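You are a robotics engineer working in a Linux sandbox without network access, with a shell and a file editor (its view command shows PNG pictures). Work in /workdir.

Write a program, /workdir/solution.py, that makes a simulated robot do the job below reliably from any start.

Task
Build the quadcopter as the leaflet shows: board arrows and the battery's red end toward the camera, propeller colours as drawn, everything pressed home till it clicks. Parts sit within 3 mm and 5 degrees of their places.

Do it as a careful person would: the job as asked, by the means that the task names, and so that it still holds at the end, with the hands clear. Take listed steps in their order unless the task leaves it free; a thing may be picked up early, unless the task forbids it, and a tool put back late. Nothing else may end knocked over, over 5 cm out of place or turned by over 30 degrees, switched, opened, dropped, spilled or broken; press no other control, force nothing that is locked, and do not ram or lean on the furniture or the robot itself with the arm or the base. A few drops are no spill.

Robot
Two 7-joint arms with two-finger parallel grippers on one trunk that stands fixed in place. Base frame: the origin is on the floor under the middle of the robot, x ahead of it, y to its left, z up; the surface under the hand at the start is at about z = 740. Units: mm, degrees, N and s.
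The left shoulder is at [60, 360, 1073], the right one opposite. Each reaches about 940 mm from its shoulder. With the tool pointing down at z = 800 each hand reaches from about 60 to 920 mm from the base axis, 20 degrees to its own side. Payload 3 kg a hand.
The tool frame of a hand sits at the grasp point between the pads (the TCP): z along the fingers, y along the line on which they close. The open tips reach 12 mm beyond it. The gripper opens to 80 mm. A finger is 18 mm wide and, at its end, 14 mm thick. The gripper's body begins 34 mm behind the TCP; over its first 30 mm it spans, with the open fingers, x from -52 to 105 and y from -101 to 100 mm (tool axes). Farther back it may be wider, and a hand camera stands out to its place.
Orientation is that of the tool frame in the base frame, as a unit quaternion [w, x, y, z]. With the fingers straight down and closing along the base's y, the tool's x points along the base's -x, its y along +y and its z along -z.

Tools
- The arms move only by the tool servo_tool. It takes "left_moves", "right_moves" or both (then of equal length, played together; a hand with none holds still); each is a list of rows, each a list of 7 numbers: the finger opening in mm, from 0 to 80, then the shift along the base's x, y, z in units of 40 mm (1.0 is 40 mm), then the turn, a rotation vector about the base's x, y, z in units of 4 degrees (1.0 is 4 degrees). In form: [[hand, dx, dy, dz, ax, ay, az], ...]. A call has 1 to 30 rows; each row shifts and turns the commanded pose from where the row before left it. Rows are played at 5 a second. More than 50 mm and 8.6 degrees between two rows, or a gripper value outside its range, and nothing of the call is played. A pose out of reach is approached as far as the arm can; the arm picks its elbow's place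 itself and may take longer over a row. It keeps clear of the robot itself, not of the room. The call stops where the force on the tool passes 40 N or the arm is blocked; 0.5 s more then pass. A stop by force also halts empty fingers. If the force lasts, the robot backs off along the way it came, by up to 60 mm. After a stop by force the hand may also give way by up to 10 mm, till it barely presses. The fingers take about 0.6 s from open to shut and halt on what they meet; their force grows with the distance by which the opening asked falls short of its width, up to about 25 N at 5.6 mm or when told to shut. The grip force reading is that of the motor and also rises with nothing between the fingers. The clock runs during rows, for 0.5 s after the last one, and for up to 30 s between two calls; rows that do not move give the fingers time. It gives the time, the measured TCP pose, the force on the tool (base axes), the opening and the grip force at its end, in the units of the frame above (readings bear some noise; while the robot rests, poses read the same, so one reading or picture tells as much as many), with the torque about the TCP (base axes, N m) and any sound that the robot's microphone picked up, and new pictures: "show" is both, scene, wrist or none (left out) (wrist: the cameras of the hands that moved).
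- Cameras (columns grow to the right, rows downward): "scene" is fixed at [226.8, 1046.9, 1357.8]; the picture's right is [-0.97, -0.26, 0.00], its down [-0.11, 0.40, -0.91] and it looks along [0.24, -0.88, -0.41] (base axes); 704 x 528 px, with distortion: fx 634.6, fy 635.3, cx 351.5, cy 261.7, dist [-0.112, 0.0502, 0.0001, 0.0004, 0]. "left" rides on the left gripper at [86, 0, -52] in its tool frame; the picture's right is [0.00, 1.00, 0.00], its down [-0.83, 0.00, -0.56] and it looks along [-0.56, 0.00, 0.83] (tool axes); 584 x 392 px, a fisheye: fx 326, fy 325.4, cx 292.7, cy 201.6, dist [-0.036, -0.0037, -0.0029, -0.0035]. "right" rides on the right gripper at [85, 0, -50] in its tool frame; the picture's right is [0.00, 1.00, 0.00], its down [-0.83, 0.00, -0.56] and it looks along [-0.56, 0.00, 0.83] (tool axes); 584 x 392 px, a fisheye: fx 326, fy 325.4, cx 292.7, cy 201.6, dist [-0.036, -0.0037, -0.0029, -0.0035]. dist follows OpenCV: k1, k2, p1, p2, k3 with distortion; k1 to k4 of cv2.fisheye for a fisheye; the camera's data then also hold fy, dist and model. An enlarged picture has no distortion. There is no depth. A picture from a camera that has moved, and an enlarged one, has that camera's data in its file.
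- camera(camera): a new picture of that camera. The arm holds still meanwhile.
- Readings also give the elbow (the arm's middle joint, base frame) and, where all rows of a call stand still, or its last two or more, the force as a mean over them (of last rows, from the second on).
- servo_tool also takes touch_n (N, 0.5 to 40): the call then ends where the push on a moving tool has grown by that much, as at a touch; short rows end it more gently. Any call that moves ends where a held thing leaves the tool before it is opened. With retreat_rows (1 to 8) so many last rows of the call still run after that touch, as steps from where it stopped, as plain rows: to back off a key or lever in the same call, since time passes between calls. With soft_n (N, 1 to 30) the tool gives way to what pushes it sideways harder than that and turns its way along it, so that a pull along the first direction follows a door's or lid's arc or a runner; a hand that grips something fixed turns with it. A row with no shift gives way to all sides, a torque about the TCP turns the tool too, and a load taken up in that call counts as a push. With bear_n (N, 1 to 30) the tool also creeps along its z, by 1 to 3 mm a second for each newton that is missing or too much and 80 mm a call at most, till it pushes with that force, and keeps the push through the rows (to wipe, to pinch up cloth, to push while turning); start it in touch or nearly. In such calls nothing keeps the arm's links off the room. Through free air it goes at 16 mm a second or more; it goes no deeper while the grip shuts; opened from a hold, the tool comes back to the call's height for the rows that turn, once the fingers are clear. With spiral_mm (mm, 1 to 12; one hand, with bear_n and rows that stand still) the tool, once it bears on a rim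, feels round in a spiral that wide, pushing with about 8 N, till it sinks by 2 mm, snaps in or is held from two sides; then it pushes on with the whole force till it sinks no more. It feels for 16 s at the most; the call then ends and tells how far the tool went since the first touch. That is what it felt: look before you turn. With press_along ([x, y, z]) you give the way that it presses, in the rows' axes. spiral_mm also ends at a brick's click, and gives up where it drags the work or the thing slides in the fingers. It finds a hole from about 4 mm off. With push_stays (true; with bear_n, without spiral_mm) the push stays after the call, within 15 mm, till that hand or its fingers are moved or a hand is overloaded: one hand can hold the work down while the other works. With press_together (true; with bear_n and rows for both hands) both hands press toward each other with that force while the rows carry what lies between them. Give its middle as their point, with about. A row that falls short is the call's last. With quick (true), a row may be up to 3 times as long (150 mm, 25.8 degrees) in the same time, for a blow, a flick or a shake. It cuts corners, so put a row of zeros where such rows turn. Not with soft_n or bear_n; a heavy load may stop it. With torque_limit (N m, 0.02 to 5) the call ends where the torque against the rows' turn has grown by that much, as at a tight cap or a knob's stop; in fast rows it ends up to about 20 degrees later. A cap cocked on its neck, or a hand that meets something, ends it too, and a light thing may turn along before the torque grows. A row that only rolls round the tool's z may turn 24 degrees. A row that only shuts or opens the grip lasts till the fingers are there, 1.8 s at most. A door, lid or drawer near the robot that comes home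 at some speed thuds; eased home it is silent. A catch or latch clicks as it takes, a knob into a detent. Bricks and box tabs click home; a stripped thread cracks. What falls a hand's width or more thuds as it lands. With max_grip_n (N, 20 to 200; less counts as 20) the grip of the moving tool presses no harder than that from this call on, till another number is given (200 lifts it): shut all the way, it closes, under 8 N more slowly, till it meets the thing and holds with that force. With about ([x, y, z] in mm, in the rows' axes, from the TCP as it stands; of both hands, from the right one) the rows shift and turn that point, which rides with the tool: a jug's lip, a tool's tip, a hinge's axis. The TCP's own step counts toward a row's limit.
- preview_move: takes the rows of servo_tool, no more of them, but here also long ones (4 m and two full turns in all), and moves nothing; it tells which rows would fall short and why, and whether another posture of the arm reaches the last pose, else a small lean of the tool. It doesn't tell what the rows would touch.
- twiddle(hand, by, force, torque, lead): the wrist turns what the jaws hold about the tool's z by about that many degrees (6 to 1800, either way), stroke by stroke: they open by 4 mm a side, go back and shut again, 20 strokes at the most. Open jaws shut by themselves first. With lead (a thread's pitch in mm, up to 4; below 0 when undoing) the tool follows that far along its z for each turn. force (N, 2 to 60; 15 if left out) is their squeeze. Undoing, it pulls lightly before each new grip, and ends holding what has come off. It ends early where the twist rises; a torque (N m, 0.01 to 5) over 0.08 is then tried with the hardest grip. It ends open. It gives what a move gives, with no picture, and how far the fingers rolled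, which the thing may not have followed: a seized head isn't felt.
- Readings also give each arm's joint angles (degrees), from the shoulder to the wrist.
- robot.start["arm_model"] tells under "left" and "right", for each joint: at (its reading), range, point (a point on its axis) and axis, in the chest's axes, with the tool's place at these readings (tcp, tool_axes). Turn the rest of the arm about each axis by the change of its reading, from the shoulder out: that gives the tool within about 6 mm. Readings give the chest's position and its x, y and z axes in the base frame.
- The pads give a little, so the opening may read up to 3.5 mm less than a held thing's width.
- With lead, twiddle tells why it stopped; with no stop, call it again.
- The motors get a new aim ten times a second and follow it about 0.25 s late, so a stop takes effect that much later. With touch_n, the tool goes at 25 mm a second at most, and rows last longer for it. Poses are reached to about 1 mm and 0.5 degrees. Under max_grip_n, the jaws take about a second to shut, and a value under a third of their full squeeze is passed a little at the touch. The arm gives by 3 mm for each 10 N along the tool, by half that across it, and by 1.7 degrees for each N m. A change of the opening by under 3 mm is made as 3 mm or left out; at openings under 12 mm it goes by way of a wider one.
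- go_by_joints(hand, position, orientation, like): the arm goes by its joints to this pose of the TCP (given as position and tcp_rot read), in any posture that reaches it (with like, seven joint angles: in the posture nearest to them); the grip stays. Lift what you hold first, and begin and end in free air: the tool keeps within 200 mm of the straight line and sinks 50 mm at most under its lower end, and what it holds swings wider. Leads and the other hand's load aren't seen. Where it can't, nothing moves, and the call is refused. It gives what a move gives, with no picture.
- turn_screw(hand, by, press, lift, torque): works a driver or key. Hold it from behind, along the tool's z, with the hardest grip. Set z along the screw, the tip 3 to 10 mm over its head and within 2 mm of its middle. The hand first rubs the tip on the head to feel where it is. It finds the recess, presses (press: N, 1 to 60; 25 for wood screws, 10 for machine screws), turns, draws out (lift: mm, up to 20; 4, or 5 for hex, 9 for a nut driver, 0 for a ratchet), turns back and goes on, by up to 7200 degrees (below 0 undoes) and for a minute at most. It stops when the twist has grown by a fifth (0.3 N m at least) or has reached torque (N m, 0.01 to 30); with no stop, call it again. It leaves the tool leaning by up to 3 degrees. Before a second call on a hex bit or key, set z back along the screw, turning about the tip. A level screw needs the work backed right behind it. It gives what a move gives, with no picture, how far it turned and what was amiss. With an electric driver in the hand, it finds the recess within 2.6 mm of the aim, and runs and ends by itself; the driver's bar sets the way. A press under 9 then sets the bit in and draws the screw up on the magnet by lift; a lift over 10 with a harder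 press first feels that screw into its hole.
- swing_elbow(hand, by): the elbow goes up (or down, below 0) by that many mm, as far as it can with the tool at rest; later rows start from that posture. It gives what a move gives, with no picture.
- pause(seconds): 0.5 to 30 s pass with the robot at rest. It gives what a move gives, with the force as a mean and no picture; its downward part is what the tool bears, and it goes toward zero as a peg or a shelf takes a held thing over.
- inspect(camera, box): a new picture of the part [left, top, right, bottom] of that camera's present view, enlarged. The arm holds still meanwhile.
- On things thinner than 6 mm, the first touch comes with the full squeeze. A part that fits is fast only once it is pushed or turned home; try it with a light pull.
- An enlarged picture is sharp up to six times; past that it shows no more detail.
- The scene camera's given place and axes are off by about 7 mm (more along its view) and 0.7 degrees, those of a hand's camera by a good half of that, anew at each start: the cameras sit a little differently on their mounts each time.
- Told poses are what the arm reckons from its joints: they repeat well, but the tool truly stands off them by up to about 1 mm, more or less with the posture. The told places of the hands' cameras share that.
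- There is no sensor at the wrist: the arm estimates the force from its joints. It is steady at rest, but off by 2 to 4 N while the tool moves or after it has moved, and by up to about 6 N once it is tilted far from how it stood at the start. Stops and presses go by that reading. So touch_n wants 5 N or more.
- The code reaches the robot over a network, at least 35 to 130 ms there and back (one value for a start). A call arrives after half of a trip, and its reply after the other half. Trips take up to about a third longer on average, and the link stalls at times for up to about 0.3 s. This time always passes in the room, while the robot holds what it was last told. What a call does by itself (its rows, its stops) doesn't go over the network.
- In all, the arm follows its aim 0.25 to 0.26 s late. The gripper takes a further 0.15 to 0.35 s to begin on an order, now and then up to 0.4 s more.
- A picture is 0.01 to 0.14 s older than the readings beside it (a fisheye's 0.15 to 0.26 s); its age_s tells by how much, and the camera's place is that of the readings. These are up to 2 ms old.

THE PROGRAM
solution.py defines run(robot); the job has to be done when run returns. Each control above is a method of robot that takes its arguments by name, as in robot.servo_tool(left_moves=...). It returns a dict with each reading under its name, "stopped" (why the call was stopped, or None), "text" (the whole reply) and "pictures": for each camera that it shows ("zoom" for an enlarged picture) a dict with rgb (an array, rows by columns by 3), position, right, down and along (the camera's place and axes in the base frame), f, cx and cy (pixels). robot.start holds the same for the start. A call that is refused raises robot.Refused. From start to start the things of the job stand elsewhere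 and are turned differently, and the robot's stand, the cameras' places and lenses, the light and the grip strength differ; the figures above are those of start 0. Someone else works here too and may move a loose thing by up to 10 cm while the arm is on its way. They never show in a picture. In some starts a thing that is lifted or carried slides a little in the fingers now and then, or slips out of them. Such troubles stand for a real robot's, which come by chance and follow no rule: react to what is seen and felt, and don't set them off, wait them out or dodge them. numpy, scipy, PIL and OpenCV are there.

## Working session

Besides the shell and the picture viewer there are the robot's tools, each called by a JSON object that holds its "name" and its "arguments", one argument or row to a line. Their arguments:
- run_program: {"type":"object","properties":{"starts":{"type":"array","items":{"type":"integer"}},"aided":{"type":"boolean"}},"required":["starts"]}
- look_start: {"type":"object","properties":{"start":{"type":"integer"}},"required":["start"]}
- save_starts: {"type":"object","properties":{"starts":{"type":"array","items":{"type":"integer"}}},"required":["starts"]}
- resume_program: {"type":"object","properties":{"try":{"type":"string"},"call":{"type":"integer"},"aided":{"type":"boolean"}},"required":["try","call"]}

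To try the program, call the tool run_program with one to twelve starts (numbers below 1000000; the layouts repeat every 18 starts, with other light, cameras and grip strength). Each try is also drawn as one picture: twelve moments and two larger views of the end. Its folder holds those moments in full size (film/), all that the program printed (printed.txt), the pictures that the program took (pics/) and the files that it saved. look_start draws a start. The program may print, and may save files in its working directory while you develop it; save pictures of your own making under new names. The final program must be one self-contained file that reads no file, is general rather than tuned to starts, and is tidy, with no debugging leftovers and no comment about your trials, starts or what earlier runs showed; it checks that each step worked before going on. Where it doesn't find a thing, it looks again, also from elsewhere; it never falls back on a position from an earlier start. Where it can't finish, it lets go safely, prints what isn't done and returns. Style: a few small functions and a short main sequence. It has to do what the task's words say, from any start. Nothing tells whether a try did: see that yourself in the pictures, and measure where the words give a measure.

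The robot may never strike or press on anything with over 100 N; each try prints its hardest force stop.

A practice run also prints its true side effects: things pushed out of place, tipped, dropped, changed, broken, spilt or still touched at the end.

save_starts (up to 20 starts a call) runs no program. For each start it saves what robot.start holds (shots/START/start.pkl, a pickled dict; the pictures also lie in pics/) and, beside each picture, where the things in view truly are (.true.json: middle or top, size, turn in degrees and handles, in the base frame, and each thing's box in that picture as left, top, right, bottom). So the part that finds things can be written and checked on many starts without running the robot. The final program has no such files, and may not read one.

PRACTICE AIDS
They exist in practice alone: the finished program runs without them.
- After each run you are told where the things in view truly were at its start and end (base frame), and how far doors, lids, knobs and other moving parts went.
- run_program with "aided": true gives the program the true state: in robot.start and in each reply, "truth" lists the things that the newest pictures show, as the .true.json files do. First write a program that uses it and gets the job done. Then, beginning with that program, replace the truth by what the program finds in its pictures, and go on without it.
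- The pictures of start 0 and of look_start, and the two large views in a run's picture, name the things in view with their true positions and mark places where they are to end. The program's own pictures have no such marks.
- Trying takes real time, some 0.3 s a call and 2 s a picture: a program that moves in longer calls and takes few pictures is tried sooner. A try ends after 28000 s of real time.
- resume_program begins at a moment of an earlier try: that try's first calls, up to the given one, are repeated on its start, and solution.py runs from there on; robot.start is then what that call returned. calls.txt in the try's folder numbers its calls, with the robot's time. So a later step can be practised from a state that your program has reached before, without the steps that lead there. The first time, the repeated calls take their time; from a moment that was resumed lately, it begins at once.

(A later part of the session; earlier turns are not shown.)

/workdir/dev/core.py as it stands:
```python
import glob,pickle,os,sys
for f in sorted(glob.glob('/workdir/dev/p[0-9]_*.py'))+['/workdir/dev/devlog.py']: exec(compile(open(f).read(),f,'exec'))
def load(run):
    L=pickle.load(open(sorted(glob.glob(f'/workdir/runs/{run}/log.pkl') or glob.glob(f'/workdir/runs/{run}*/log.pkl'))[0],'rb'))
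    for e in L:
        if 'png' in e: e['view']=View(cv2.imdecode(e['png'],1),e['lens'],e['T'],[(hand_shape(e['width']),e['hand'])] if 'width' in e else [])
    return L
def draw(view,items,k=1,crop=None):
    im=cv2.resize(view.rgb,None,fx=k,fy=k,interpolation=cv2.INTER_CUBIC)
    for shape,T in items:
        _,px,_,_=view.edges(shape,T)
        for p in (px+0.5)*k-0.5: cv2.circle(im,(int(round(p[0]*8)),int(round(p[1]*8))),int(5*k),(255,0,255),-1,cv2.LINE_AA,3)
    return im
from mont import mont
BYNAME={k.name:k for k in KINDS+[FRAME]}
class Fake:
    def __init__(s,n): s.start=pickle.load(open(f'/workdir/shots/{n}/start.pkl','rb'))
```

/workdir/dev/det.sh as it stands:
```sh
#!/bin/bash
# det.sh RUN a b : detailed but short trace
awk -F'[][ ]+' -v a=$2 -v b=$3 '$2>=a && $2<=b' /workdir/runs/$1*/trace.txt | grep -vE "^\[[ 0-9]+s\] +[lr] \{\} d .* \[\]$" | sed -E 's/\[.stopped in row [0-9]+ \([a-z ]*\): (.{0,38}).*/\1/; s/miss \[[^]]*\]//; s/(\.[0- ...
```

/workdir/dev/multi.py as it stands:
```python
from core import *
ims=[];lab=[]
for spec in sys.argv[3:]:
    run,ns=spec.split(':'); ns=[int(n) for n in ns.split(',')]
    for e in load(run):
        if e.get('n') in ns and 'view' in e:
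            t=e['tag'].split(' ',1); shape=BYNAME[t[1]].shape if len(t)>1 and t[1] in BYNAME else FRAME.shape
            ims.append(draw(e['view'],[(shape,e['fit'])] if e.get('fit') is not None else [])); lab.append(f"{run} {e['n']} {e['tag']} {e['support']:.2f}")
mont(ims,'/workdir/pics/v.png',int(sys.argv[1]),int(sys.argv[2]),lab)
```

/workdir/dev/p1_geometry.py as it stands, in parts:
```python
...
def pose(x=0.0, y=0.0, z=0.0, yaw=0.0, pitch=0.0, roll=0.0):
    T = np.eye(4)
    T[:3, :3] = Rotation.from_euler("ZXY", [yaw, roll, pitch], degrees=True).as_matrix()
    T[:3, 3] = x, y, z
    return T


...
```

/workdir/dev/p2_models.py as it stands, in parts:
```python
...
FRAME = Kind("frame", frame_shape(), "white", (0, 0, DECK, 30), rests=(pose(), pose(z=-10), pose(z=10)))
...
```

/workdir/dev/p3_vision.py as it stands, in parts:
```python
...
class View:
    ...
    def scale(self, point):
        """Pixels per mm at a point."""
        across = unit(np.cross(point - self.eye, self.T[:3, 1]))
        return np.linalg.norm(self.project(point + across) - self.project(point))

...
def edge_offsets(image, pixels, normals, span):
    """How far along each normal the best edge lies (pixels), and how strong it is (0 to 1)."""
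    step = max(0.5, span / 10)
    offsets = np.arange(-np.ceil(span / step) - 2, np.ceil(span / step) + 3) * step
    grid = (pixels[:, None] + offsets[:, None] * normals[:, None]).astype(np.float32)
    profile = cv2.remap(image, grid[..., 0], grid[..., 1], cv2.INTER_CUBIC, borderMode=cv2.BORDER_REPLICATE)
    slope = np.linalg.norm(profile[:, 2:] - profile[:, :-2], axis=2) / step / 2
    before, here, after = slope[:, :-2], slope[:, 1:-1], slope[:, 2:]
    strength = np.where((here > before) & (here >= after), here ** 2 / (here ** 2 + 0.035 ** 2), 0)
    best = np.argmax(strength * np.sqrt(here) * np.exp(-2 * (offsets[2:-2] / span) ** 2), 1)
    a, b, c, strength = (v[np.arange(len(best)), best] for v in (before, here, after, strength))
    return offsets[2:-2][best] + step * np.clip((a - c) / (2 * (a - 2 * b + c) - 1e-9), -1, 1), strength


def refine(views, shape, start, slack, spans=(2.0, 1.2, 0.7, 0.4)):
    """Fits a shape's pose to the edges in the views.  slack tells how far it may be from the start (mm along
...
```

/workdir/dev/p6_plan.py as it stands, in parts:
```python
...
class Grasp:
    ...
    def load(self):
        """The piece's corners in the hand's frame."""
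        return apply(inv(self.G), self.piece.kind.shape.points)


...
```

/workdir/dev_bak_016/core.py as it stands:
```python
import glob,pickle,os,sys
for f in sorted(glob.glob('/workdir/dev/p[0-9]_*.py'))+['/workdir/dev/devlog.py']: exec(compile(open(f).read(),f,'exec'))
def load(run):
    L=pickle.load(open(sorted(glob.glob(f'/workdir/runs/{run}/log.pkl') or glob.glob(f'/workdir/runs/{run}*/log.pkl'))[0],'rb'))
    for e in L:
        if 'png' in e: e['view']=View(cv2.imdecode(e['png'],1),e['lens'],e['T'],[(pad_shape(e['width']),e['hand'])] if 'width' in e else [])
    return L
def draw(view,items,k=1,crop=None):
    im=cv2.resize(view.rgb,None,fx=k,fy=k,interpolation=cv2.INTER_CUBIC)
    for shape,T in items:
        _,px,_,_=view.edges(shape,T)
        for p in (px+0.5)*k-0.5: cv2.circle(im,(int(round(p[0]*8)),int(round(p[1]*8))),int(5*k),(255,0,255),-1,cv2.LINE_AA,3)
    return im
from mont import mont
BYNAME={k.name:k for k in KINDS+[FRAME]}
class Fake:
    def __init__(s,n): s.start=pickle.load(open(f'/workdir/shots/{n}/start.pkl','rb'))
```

{"name": "run_program", "arguments": {
  "starts": [11,13,15,17,20,34]
}}

```text
start 11: the program ran to its end; ended at 1368 s after 669 calls; force stops 0; side effects: none; picture: runs/027_start11/film.png
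truly, at the start (base frame, mm): quadcopter frame middle [597.0, 110.0, 760.0], turned 110.0 degrees; green motor board middle [376.0, -207.0, 745.0], turned -154.0 degrees; purple flight board middle [372.0, -109.0, 745.0], turned 77.0 degrees; black camera middle [481.0, -249.0, 751.0], turned 171.0 degrees; yellow flight battery middle [414.0, 211.0, 750.0], turned -44.0 degrees; red canopy middle [455.0, -141.0, 755.0], turned 61.0 degrees; white aerial middle [409.0, 316.0, 747.0], turned -4.0 degrees; quadcopter motor middle [395.0, 106.0, 754.0], turned -77.0 degrees; quadcopter motor middle [376.0, -31.0, 754.0], turned -168.0 degrees; quadcopter motor middle [380.0, -286.0, 754.0], turned 148.0 degrees; quadcopter motor middle [345.0, 234.0, 754.0], turned -110.0 degrees; orange propeller middle [551.0, -133.0, 768.0], turned -106.0 degrees; orange propeller middle [485.0, 381.0, 768.0], turned -100.0 degrees; blue propeller middle [603.0, -152.0, 768.0], turned -107.0 degrees; blue propeller middle [540.0, 377.0, 768.0], turned -97.0 degrees; long peg board middle [540.0, 377.0, 755.0], turned -95.0 degrees
truly, at the end (base frame, mm): quadcopter frame middle [600.0, 116.0, 760.0], turned 111.0 degrees; green motor board middle [588.0, 148.0, 761.0], turned 111.0 degrees; purple flight board middle [588.0, 148.0, 771.0], turned 111.0 degrees; black camera middle [570.0, 196.0, 767.0], turned 111.0 degrees; yellow flight battery middle [613.0, 83.0, 767.0], turned 111.0 degrees; red canopy middle [588.0, 148.0, 772.0], turned 111.0 degrees; white aerial middle [631.0, 35.0, 793.0], turned -137.0 degrees; quadcopter motor middle [548.0, 21.0, 771.0], turned -80.0 degrees; quadcopter motor middle [649.0, 219.0, 771.0], turned -127.0 degrees; quadcopter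 motor middle [702.0, 78.0, 771.0], turned -75.0 degrees; quadcopter motor middle [495.0, 161.0, 771.0], turned -174.0 degrees; orange propeller middle [495.0, 161.0, 781.0], turned -70.0 degrees; orange propeller middle [702.0, 78.0, 781.0], turned 151.0 degrees; blue propeller middle [649.0, 219.0, 781.0], turned -70.0 degrees; blue propeller middle [548.0, 21.0, 781.0], turned -69.0 degrees; long peg board middle [540.0, 377.0, 755.0], turned -95.0 degrees
Trouble: the camera has moved
Trouble: the hand does not get there
Trouble: the hand does not get there
Trouble: the hand does not get there
The quadcopter is built.
cpu 436

start 13: the program ran to its end; ended at 919 s after 588 calls; force stops 0; side effects: none; picture: runs/027_start13/film.png
truly, at the start (base frame, mm): quadcopter frame middle [569.0, 94.0, 760.0], turned -90.0 degrees; green motor board middle [486.0, -83.0, 745.0], turned 70.0 degrees; purple flight board middle [397.0, -301.0, 745.0], turned 114.0 degrees; black camera middle [434.0, 41.0, 751.0], turned 130.0 degrees; yellow flight battery middle [413.0, 120.0, 750.0], turned -143.0 degrees; red canopy middle [569.0, -343.0, 755.0], turned -130.0 degrees; white aerial middle [756.0, 296.0, 747.0], turned 117.0 degrees; quadcopter motor middle [427.0, -182.0, 754.0], turned 74.0 degrees; quadcopter motor middle [421.0, 346.0, 754.0], turned -120.0 degrees; quadcopter motor middle [569.0, -48.0, 754.0], turned -11.0 degrees; quadcopter motor middle [657.0, 256.0, 754.0], turned -5.0 degrees; orange propeller middle [591.0, -155.0, 768.0], turned -108.0 degrees; orange propeller middle [522.0, 392.0, 768.0], turned -112.0 degrees; blue propeller middle [642.0, -175.0, 768.0], turned -109.0 degrees; blue propeller middle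 [574.0, 375.0, 768.0], turned -109.0 degrees; long peg board middle [574.0, 375.0, 755.0], turned -107.0 degrees
truly, at the end (base frame, mm): quadcopter frame middle [569.0, 90.0, 760.0], turned -89.0 degrees; green motor board middle [570.0, 57.0, 761.0], turned -89.0 degrees; purple flight board middle [570.0, 56.0, 771.0], turned -88.0 degrees; black camera middle [571.0, 5.0, 767.0], turned -88.0 degrees; yellow flight battery middle [568.0, 126.0, 767.0], turned -89.0 degrees; red canopy middle [570.0, 56.0, 772.0], turned -89.0 degrees; white aerial middle [567.0, 177.0, 793.0], turned 176.0 degrees; quadcopter motor middle [653.0, 13.0, 771.0], turned 98.0 degrees; quadcopter motor middle [485.0, 159.0, 771.0], turned 170.0 degrees; quadcopter motor middle [489.0, 9.0, 771.0], turned 35.0 degrees; quadcopter motor middle [649.0, 163.0, 771.0], turned -9.0 degrees; orange propeller middle [653.0, 13.0, 781.0], turned -89.0 degrees; orange propeller middle [485.0, 159.0, 781.0], turned 91.0 degrees; blue propeller middle [489.0, 9.0, 781.0], turned -89.0 degrees; blue propeller middle [649.0, 163.0, 781.0], turned -89.0 degrees; long peg board middle [574.0, 375.0, 755.0], turned -107.0 degrees
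Trouble: the frame has moved
The quadcopter is built.
cpu 145

start 15: the program ran to its end; ended at 927 s after 581 calls; force stops 0; side effects: none; picture: runs/027_start15/film.png
truly, at the start (base frame, mm): quadcopter frame middle [652.0, 39.0, 760.0], turned -97.0 degrees; green motor board middle [837.0, -188.0, 745.0], turned 47.0 degrees; purple flight board middle [514.0, -181.0, 745.0], turned -88.0 degrees; black camera middle [684.0, -310.0, 751.0], turned -27.0 degrees; yellow flight battery middle [613.0, 232.0, 750.0], turned 42.0 degrees; red canopy middle [536.0, -364.0, 755.0], turned 104.0 degrees; white aerial middle [636.0, 288.0, 747.0], turned -110.0 degrees; quadcopter motor middle [494.0, -239.0, 754.0], turned -115.0 degrees; quadcopter motor middle [834.0, 92.0, 754.0], turned 76.0 degrees; quadcopter motor middle [498.0, 49.0, 754.0], turned -138.0 degrees; quadcopter motor middle [500.0, 133.0, 754.0], turned -18.0 degrees; orange propeller middle [689.0, -205.0, 768.0], turned -86.0 degrees; orange propeller middle [749.0, 285.0, 768.0], turned -110.0 degrees; blue propeller middle [744.0, -205.0, 768.0], turned -87.0 degrees; blue propeller middle [802.0, 271.0, 768.0], turned -107.0 degrees; short peg board middle [717.0, -205.0, 755.0], turned -90.0 degrees
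truly, at the end (base frame, mm): quadcopter frame middle [651.0, 31.0, 760.0], turned -99.0 degrees; green motor board middle [646.0, -2.0, 761.0], turned -99.0 degrees; purple flight board middle [646.0, -2.0, 771.0], turned -99.0 degrees; black camera middle [638.0, -53.0, 767.0], turned -99.0 degrees; yellow flight battery middle [657.0, 67.0, 767.0], turned -98.0 degrees; red canopy middle [646.0, -2.0, 772.0], turned -99.0 degrees; white aerial middle [664.0, 117.0, 793.0], turned 107.0 degrees; quadcopter motor middle [720.0, -59.0, 771.0], turned -112.0 degrees; quadcopter motor middle [743.0, 89.0, 771.0], turned 44.0 degrees; quadcopter motor middle [558.0, -34.0, 771.0], turned -136.0 degrees; quadcopter motor middle [581.0, 114.0, 771.0], turned -20.0 degrees; orange propeller middle [720.0, -59.0, 781.0], turned -99.0 degrees; orange propeller middle [581.0, 114.0, 781.0], turned -99.0 degrees; blue propeller middle [558.0, -34.0, 781.0], turned -99.0 degrees; blue propeller middle [743.0, 89.0, 781.0], turned -99.0 degrees; blue receiver box middle [649.0, 471.0, 748.0], turned 8.0 degrees
The quadcopter is built.
cpu 141

start 17: the program ran to its end; ended at 891 s after 557 calls; force stops 0; side effects: none; picture: runs/027_start17/film.png
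truly, at the start (base frame, mm): quadcopter frame middle [605.0, 47.0, 760.0], turned -11.0 degrees; green motor board middle [543.0, -225.0, 745.0], turned -152.0 degrees; purple flight board middle [504.0, -319.0, 745.0], turned -141.0 degrees; black camera middle [438.0, -128.0, 751.0], turned 40.0 degrees; yellow flight battery middle [782.0, 6.0, 750.0], turned 46.0 degrees; red canopy middle [513.0, -467.0, 755.0], turned -42.0 degrees; white aerial middle [552.0, 224.0, 747.0], turned 92.0 degrees; quadcopter motor middle [704.0, -110.0, 754.0], turned 134.0 degrees; quadcopter motor middle [445.0, 197.0, 754.0], turned 135.0 degrees; quadcopter motor middle [570.0, -161.0, 754.0], turned -159.0 degrees; quadcopter motor middle [483.0, 297.0, 754.0], turned 127.0 degrees; orange propeller middle [712.0, -240.0, 768.0], turned -100.0 degrees; orange propeller middle [650.0, 260.0, 768.0], turned -80.0 degrees; blue propeller middle [765.0, -253.0, 768.0], turned -101.0 degrees; blue propeller middle [703.0, 274.0, 768.0], turned -77.0 degrees; blue receiver box middle [599.0, 421.0, 748.0], turned 8.0 degrees
truly, at the end (base frame, mm): quadcopter frame middle [607.0, 38.0, 760.0], turned -14.0 degrees; green motor board middle [639.0, 30.0, 761.0], turned -14.0 degrees; purple flight board middle [640.0, 30.0, 771.0], turned -14.0 degrees; black camera middle [690.0, 18.0, 767.0], turned -14.0 degrees; yellow flight battery middle [572.0, 47.0, 767.0], turned -14.0 degrees; red canopy middle [640.0, 30.0, 772.0], turned 166.0 degrees; white aerial middle [522.0, 59.0, 793.0], turned 92.0 degrees; quadcopter motor middle [557.0, 135.0, 771.0], turned 162.0 degrees; quadcopter motor middle [518.0, -24.0, 771.0], turned 124.0 degrees; quadcopter motor middle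 [664.0, -60.0, 771.0], turned -151.0 degrees; quadcopter motor middle [703.0, 99.0, 771.0], turned 127.0 degrees; orange propeller middle [518.0, -24.0, 781.0], turned 166.0 degrees; orange propeller middle [703.0, 99.0, 781.0], turned -14.0 degrees; blue propeller middle [557.0, 135.0, 781.0], turned 166.0 degrees; blue propeller middle [664.0, -60.0, 781.0], turned -14.0 degrees; blue receiver box middle [599.0, 421.0, 748.0], turned 8.0 degrees
The quadcopter is built.
cpu 143

start 20: the program ran to its end; ended at 248 s after 112 calls; force stops 0; side effects: none; picture: runs/027_start20/film.png
truly, at the start (base frame, mm): quadcopter frame middle [657.0, 54.0, 760.0], turned -91.0 degrees; green motor board middle [549.0, -87.0, 745.0], turned -84.0 degrees; purple flight board middle [615.0, -196.0, 745.0], turned 134.0 degrees; black camera middle [512.0, -261.0, 751.0], turned -114.0 degrees; yellow flight battery middle [547.0, 227.0, 750.0], turned -38.0 degrees; red canopy middle [710.0, -343.0, 755.0], turned 11.0 degrees; white aerial middle [801.0, 83.0, 747.0], turned 176.0 degrees; quadcopter motor middle [504.0, 67.0, 754.0], turned -150.0 degrees; quadcopter motor middle [510.0, 157.0, 754.0], turned 94.0 degrees; quadcopter motor middle [456.0, -35.0, 754.0], turned -58.0 degrees; quadcopter motor middle [549.0, 304.0, 754.0], turned 67.0 degrees; orange propeller middle [719.0, -148.0, 768.0], turned -96.0 degrees; orange propeller middle [674.0, 305.0, 768.0], turned -100.0 degrees; blue propeller middle [773.0, -157.0, 768.0], turned -97.0 degrees; blue propeller middle [728.0, 300.0, 768.0], turned -97.0 degrees; short peg board middle [746.0, -153.0, 755.0], turned -100.0 degrees
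truly, at the end (base frame, mm): quadcopter frame middle [657.0, 54.0, 760.0], turned -91.0 degrees; green motor board middle [549.0, -87.0, 745.0], turned -84.0 degrees; purple flight board middle [615.0, -196.0, 745.0], turned 134.0 degrees; black camera middle [512.0, -261.0, 751.0], turned -114.0 degrees; yellow flight battery middle [547.0, 227.0, 750.0], turned -38.0 degrees; red canopy middle [710.0, -343.0, 755.0], turned 11.0 degrees; white aerial middle [801.0, 83.0, 747.0], turned 176.0 degrees; quadcopter motor middle [504.0, 67.0, 754.0], turned -150.0 degrees; quadcopter motor middle [510.0, 157.0, 754.0], turned 94.0 degrees; quadcopter motor middle [456.0, -35.0, 754.0], turned -58.0 degrees; quadcopter motor middle [549.0, 304.0, 754.0], turned 67.0 degrees; orange propeller middle [719.0, -148.0, 768.0], turned -96.0 degrees; orange propeller middle [674.0, 305.0, 768.0], turned -100.0 degrees; blue propeller middle [773.0, -157.0, 768.0], turned -97.0 degrees; blue propeller middle [728.0, 300.0, 768.0], turned -97.0 degrees; blue receiver box middle [649.0, 471.0, 748.0], turned 8.0 degrees
Trouble: the frame did not hold still
Trouble: the frame did not hold still
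Trouble: the frame did not hold still
Trouble: the frame did not hold still
Trouble: the frame did not hold still
Trouble: the frame did not hold still
Trouble: the frame did not hold still
Trouble: the frame did not hold still
Trouble: the frame did not hold still
Not done: green board not fitted, purple board not fitted, camera not fitted, battery not fitted, canopy not fitted, motor not fitted, motor not fitted, motor not fitted, motor not fitted, aerial not fitted, orange propeller not fitted, blue propeller not fitted, orange propeller not fitted, blue propeller not fitted
cpu 70

start 34: the program crashed; ended at 902 s after 543 calls; force stops 0; side effects: none; picture: runs/027_start34/film.png
truly, at the start (base frame, mm): quadcopter frame middle [682.0, 67.0, 760.0], turned -81.0 degrees; green motor board middle [757.0, -278.0, 745.0], turned 124.0 degrees; purple flight board middle [434.0, 178.0, 745.0], turned 102.0 degrees; black camera middle [498.0, 1.0, 751.0], turned -141.0 degrees; yellow flight battery middle [702.0, 371.0, 750.0], turned 63.0 degrees; red canopy middle [457.0, -183.0, 755.0], turned 122.0 degrees; white aerial middle [497.0, 137.0, 747.0], turned 3.0 degrees; quadcopter motor middle [455.0, 240.0, 754.0], turned 30.0 degrees; quadcopter motor middle [565.0, 262.0, 754.0], turned 157.0 degrees; quadcopter motor middle [539.0, 192.0, 754.0], turned -177.0 degrees; quadcopter motor middle [436.0, 25.0, 754.0], turned 157.0 degrees; orange propeller middle [611.0, -140.0, 768.0], turned -80.0 degrees; orange propeller middle [492.0, 377.0, 768.0], turned -99.0 degrees; blue propeller middle [665.0, -134.0, 768.0], turned -81.0 degrees; blue propeller middle [547.0, 372.0, 768.0], turned -96.0 degrees; long peg board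 middle [547.0, 372.0, 755.0], turned -94.0 degrees
truly, at the end (base frame, mm): quadcopter frame middle [679.0, 68.0, 760.0], turned -80.0 degrees; black camera middle [694.0, -16.0, 767.0], turned -80.0 degrees; yellow flight battery middle [673.0, 103.0, 767.0], turned -80.0 degrees; red canopy middle [685.0, 34.0, 772.0], turned -80.0 degrees; white aerial middle [664.0, 154.0, 793.0], turned -106.0 degrees; quadcopter motor middle [774.0, 5.0, 771.0], turned 150.0 degrees; quadcopter motor middle [586.0, 123.0, 771.0], turned 155.0 degrees; quadcopter motor middle [747.0, 152.0, 771.0], turned -138.0 degrees; quadcopter motor middle [613.0, -24.0, 771.0], turned 150.0 degrees; orange propeller middle [586.0, 123.0, 781.0], turned -80.0 degrees; orange propeller middle [501.0, -91.0, 744.0], turned -101.0 degrees; blue propeller middle [613.0, -24.0, 781.0], turned -79.0 degrees; blue propeller middle [747.0, 152.0, 781.0], turned -80.0 degrees; long peg board middle [546.0, 373.0, 755.0], turned -94.0 degrees; blue receiver box middle [549.0, 521.0, 748.0], turned 8.0 degrees
Trouble: the motor has moved
Not done: orange propeller not fitted
cpu 154
Traceback (most recent call last):
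  File "solution.py", line 1662, in run
    try: final_run(Spy(robot))
         ~~~~~~~~~^^^^^^^^^^^^
  File "solution.py", line 1594, in run
    build(bench)
    ~~~~~^^^^^^^
  File "solution.py", line 1566, in build
    advance(bench)
    ~~~~~~~^^^^^^^
  File "solution.py", line 1497, in advance
    put_in(bench, grasp, turned_seat)
    ~~~~~~^^^^^^^^^^^^^^^^^^^^^^^^^^^
  File "solution.py", line 1418, in put_in
    see_frame(bench, arm, (kind.shape, arm.T @ inv(grasp.G)))
    ~~~~~~~~~^^^^^^^^^^^^^^^^^^^^^^^^^^^^^^^^^^^^^^^^^^^^^^^^
  File "solution.py", line 1133, in see_frame
    other = locate(view, bench.built, turned(bench.frame, FRAME.shape, range(-9, 10, 3)), 25, slack, detail=1.0)
  File "solution.py", line 445, in locate
    return max([(guesses[0], 0.0)] + [refine([view], shape, T, slack) for _, T in matches], key=lambda fit: fit[1])
                                      ~~~~~~^^^^^^^^^^^^^^^^^^^^^^^^^
  File "solution.py", line 357, in refine
    images = [tones(view.rgb, max(0.7, r / 6)) for view, r in zip(views, reach)]
              ~~~~~^^^^^^^^^^^^^^^^^^^^^^^^^^^
  File "solution.py", line 333, in tones
    return np.log(cv2.GaussianBlur(rgb.astype(np.float32), (0, 0), blur) + 30)
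                  ~~~~~~~~~~~~~~~~^^^^^^^^^^^^^^^^^^^^^^^^^^^^^^^^^^^^^^
cv2.error: std::bad_alloc
```

```bash
cd /workdir/dev; echo 20; ./det.sh 027_start20 0 40 | head -34; echo 34; ./det.sh 027_start34 510 545 | tail -22
```

```text
20
[6] spot frame 0.5 [655.7 45.6 738.9 -91.2 -0.1 -0.2]
[7] spot frame 0.2 [860.6 -118.6 740. 30.4 0.0 -0.0]
[8] spot frame 0.2 [856.5 -129.1 739.9 31.9 0.0 -0.1]
[11] spot frame 0.2 [366.6 -222.9 739.9 -158.3 -0.0 -0.0]
[12] spot frame 0.6 [654.0 44.3 738.6 -91.2 -0.0 -0.3]
[14] calib 0.5 [-1.6 -0.2 -1.0 0.0 0.1 0.1]
[16] calib 0.6 [-3.0 6.6 -1.0 -0.0 0.0 0.3 ]
[18] calib 0.6 [-1.3 0.5 -1.5 0.0 0.2 0.4]
[20] calib 0.5 [-7.6 -3.0 -1.0 -0.0 0.0 0.3]
[20] calibrated left 2 [3.8 0.7 -2.7 -0.0 0.3 -0.5 -6.4 2.5 -0. 0.6] 0.2348110713585365
[20] TROUBLE the frame did not hold still [654.1 44.4]
[23] spot frame 0.5 [655.9 45.6 739.0 -91.2 -0.1 -0.1]
[25] calib 0.5 [-0.8 -2.1 -2.3 0. 0.1 -0.0]
[27] calib 0.6 [-1.9 4.4 -1.4 -0.0 0.0 0.1]
[29] calib 0.6 [0.1 -1.3 -1.8 0. 0.2 0.2]
[31] calib 0.5 [-6.2 -4.7 -1.6 -0.0 0.1 0.1]
[31] calibrated left 2 [3.2 0.6 -2.8 -0.0 0.4 -0.5 -4.9 0.3 -0. 0.6] 0.2937277093221762
[31] TROUBLE the frame did not hold still [655.9 45.6]
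[34] spot frame 0.5 [655.8 45.5 739.0 -91.2 -0.0 -0.2]
[36] calib 0.5 [-0.7 -1.9 -2.2 -0.0 0.1 0. ]
[38] calib 0.6 [-2.1 4.5 -1.7 -0.0 0.1 0.1]
[40] calib 0.6 [0.1 -1.4 -1.7 -0. 0.2 0.2]
34
[510] frame 0.6 [0.0 -0.1 -0.0 0.0 0.1 -0.0]
[512] r {'touch_n': 6} d [0.5 0.4 1.4] F [-0.7 -0.9 3.5] w 8.3
[513] r {'bear_n': 15} d [0.4 0.0 0.0] F [0.1 -0.1 14.3] w 8.3 ['heard: snap']
[516] frame 0.7 [-0.1 0.3 -0.0 0.0 0.0 0.1 ]
[516] result orange propeller clicked True 0 0
[516] == orange propeller 55 left [491.6 376.5 778.9 -108.1 -12. -0. ] [772.7 7.5 791.6 -48.4 -12.0 -0.0]
[519] piece orange propeller 0.8 [0.0 -0.0 0.3 -0.2 0.0 -0.0]
[524] took 14.1 15.0
[526] load orange propeller 0.7 [1.5 0.0 -0.2 -1.1 -0.3 -0.2]
[527] frame 0.8 [2.6 -0.0 0.2 -0.2 0.0 -0.0]
[530] load orange propeller 0.7 [0.0 -0.0 0.0 0.0 -0.0 -0.0]
[531] frame 0.8 [0.0 0.2 0.0 0.0 -0.0 -0.0]
[533] l {'touch_n': 6} d [-0.0 0.4 6.5] F [-1.6 1.2 -0.9] w 14.1 the force on the tool changed by as mu
[534] l {'bear_n': 8} d [0.7 0.2 6.8] F [-6.1 3.4 8.5] w 14.1
[535] l {'bear_n': 7, 'spiral_mm': 3} d [-0.3 0.7 1.0] F [-1.5 0.6 0.3] w 14.1 ['the left tool went since the first touch: [-0.9, 0.4, -5.7]
[539] load orange propeller 0.7 [0.0 0.0 -0.0 0.1 -0.5 -0.0]
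[540] l {'touch_n': 6} d [-273.4 -95.4 -36.8] F [-0.9 2.5 3.9] w 13.8
```

```bash
cd /workdir/dev; python3 multi.py 2 560 027_start20:14,16 027_start34:510,531
```

```text
(no output)
```

View /workdir/pics/v.png

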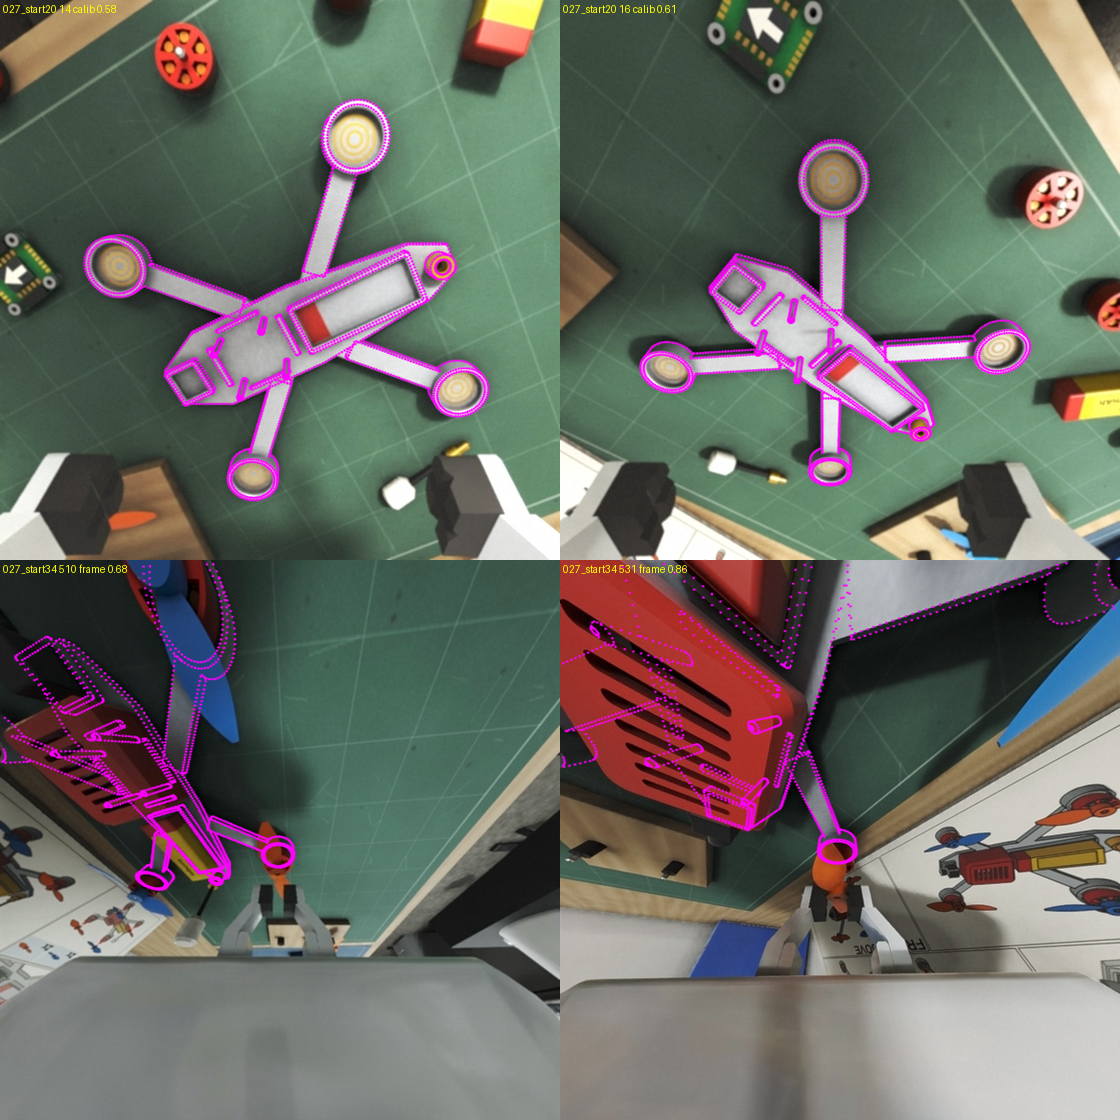

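```bash
cd /workdir/dev; cat > st.py <<'EOF'
import sys,re,glob,collections,numpy as np,pickle
for d in sorted(sum([glob.glob(f'/workdir/runs/{p}*') for p in sys.argv[1:]],[])):
    try: L=pickle.load(open(d+'/log.pkl','rb'))
    except Exception: continue
    for side in ('left','right'):
        R=collections.defaultdict(list)
        for e in L:
            if e.get('side')==side:
                t=e['tag'].split(' ')[0]
                if t in('calib','frame','piece','load','seat') or (t=='spot' and e['support']>0.6 and 'frame' not in e['tag']): R[t].append(e['support'])
        print(d[-11:].rjust(12),side[0],' '.join(f"{t} {min(R[t]):.2f}/{np.median(R[t]):.2f}" if R[t] else f'{t}     -    ' for t in('calib','spot','frame','piece','load','seat')))
EOF
python3 st.py 020 024 027
```

```text
 020_start10 l calib 0.71/0.75 spot 0.74/0.82 frame 0.72/0.79 piece 0.76/0.84 load 0.40/0.81 seat 0.84/0.96
 020_start10 r calib 0.84/0.86 spot     -     frame 0.75/0.86 piece 0.83/0.87 load 0.79/0.84 seat 0.88/0.92
 020_start12 l calib 0.72/0.74 spot 0.71/0.79 frame 0.61/0.75 piece 0.00/0.84 load 0.51/0.79 seat 0.36/0.88
 020_start12 r calib 0.81/0.84 spot     -     frame 0.71/0.89 piece 0.87/0.90 load 0.83/0.86 seat 0.93/0.97
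 020_start14 l calib 0.82/0.82 spot 0.75/0.83 frame 0.78/0.83 piece 0.78/0.80 load 0.79/0.82 seat 0.88/0.96
 020_start14 r calib 0.82/0.84 spot 0.89/0.89 frame 0.71/0.85 piece 0.88/0.90 load 0.81/0.86 seat 0.90/0.97
 /020_start3 l calib 0.77/0.78 spot 0.72/0.82 frame 0.58/0.80 piece 0.83/0.88 load 0.73/0.81 seat 0.81/0.92
 /020_start3 r calib 0.80/0.82 spot 0.90/0.92 frame 0.79/0.85 piece 0.00/0.91 load 0.77/0.86 seat 0.87/0.96
 024_start18 l calib 0.80/0.85 spot 0.76/0.84 frame 0.83/0.83 piece 0.92/0.92 load 0.93/0.94 seat 0.86/0.87
 024_start18 r calib 0.79/0.81 spot 0.60/0.64 frame 0.76/0.80 piece 0.91/0.95 load 0.82/0.85 seat 0.43/0.46
 024_start22 l calib 0.67/0.68 spot 0.66/0.82 frame 0.61/0.75 piece 0.00/0.87 load 0.67/0.78 seat 0.83/0.93
 024_start22 r calib 0.68/0.74 spot 0.64/0.78 frame 0.67/0.79 piece 0.82/0.86 load 0.74/0.81 seat 0.88/0.95
 024_start23 l calib 0.65/0.66 spot 0.71/0.79 frame 0.63/0.73 piece 0.77/0.83 load 0.65/0.78 seat 0.83/0.93
 024_start23 r calib 0.83/0.85 spot     -     frame 0.76/0.87 piece 0.88/0.91 load 0.80/0.87 seat 0.92/0.95
 024_start24 l calib 0.69/0.70 spot 0.70/0.79 frame 0.62/0.78 piece 0.82/0.83 load 0.66/0.78 seat 0.24/0.89
 024_start24 r calib 0.74/0.80 spot     -     frame 0.73/0.82 piece 0.85/0.93 load 0.78/0.82 seat 0.33/0.90
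 024_start27 l calib 0.85/0.86 spot 0.60/0.85 frame 0.86/0.88 piece 0.96/0.96 load 0.88/0.88 seat 0.93/0.94
 024_start27 r calib 0.69/0.78 spot 0.71/0.97 frame 0.72/0.77 piece 0.75/0.90 load 0.78/0.81 seat 0.45/0.54
 027_start11 l calib 0.81/0.82 spot 0.69/0.88 frame 0.73/0.84 piece 0.33/0.91 load 0.71/0.81 seat 0.79/0.92
 027_start11 r calib 0.68/0.70 spot 0.64/0.64 frame 0.65/0.73 piece 0.90/0.91 load 0.82/0.83 seat 0.93/0.96
 027_start13 l calib 0.83/0.84 spot 0.67/0.89 frame 0.78/0.83 piece 0.89/0.93 load 0.77/0.84 seat 0.88/0.91
 027_start13 r calib 0.77/0.84 spot 0.89/0.89 frame 0.41/0.87 piece 0.87/0.91 load 0.78/0.88 seat 0.40/0.96
 027_start15 l calib 0.72/0.75 spot 0.78/0.84 frame 0.68/0.74 piece 0.76/0.86 load 0.70/0.82 seat 0.85/0.92
 027_start15 r calib 0.67/0.73 spot 0.82/0.82 frame 0.65/0.78 piece 0.87/0.91 load 0.75/0.78 seat 0.87/0.91
 027_start17 l calib 0.79/0.81 spot 0.72/0.87 frame 0.74/0.85 piece 0.86/0.92 load 0.75/0.86 seat 0.87/0.97
 027_start17 r calib 0.81/0.82 spot     -     frame 0.70/0.86 piece 0.88/0.93 load 0.77/0.84 seat 0.86/0.95
 027_start20 l calib 0.56/0.60 spot     -     frame     -     piece     -     load     -     seat     -    
 027_start20 r calib     -     spot     -     frame     -     piece     -     load     -     seat     -    
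 027_start34 l calib 0.79/0.81 spot 0.64/0.86 frame 0.75/0.85 piece 0.14/0.90 load 0.72/0.80 seat 0.76/0.95
 027_start34 r calib 0.67/0.75 spot     -     frame 0.64/0.75 piece 0.84/0.89 load 0.76/0.78 seat 0.86/0.88
```

```bash
cd /workdir/dev; sed -i 's/here \*\* 2 + 0.035 \*\* 2/here ** 2 + FAINT[0] ** 2/' p3_vision.py; echo 'FAINT=[0.035]' >> devlog.py; cat > t7.py <<'EOF'
from core import *
rng=np.random.default_rng(0)
for run,side in [('027_start20','left'),('024_start23','left'),('024_start22','left'),('027_start11','right'),('027_start13','left'),('024_start27','left')]:
    L=[e for e in load(run) if e.get('side')==side]; C=[e for e in L if e['tag']=='calib'][:4]
    v=C[0]['view']; g=np.log(v.rgb.astype(np.float32)+30); hp=cv2.GaussianBlur(g,(0,0),0.7); sl=np.linalg.norm(cv2.Sobel(hp,cv2.CV_32F,1,0)/8,axis=2)
    s=f"{run} {side[0]} size {v.rgb.shape[:2]} px/mm {v.scale(C[0]['fit'][:3,3]):.1f} slopes {np.percentile(sl,[25,50,99,99.8]).round(3)*1000} white {np.mean(v.rgb.min(2)>250):.3f} |"
    for c in (0.035,0.025,0.018):
        FAINT[0]=c
        good=np.mean([refine([e['view']],FRAME.shape,e['fit'],[1]*6,(0.7,0.4))[1] for e in C])
        bad=np.max([refine([e['view']],FRAME.shape,e['fit']@pose(*rng.uniform(-15,15,2),0,rng.choice([180,20,90])),[3,3,1,1,1,3])[1] for e in C for _ in range(2)])
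        s+=f' {good:.2f}/{bad:.2f}'
    print(s)
EOF
python3 t7.py
```

```text
027_start20 l size (584, 584) px/mm 1.6 slopes [  5.  10. 327. 485.] white 0.010 | 0.61/0.31 0.62/0.33 0.63/0.37
024_start23 l size (584, 584) px/mm 1.6 slopes [  8.  15. 358. 524.] white 0.000 | 0.68/0.34 0.70/0.39 0.70/0.45
024_start22 l size (584, 584) px/mm 1.6 slopes [  4.  10. 343. 504.] white 0.000 | 0.69/0.37 0.70/0.36 0.71/0.43
027_start11 r size (584, 584) px/mm 1.7 slopes [  6.  13. 368. 600.] white 0.000 | 0.71/0.32 0.72/0.38 0.73/0.49
027_start13 l size (584, 584) px/mm 1.6 slopes [  5.  10. 397. 635.] white 0.000 | 0.84/0.37 0.85/0.38 0.86/0.46
024_start27 l size (584, 584) px/mm 1.5 slopes [  9.  17. 440. 713.] white 0.000 | 0.86/0.44 0.87/0.48 0.88/0.55
```

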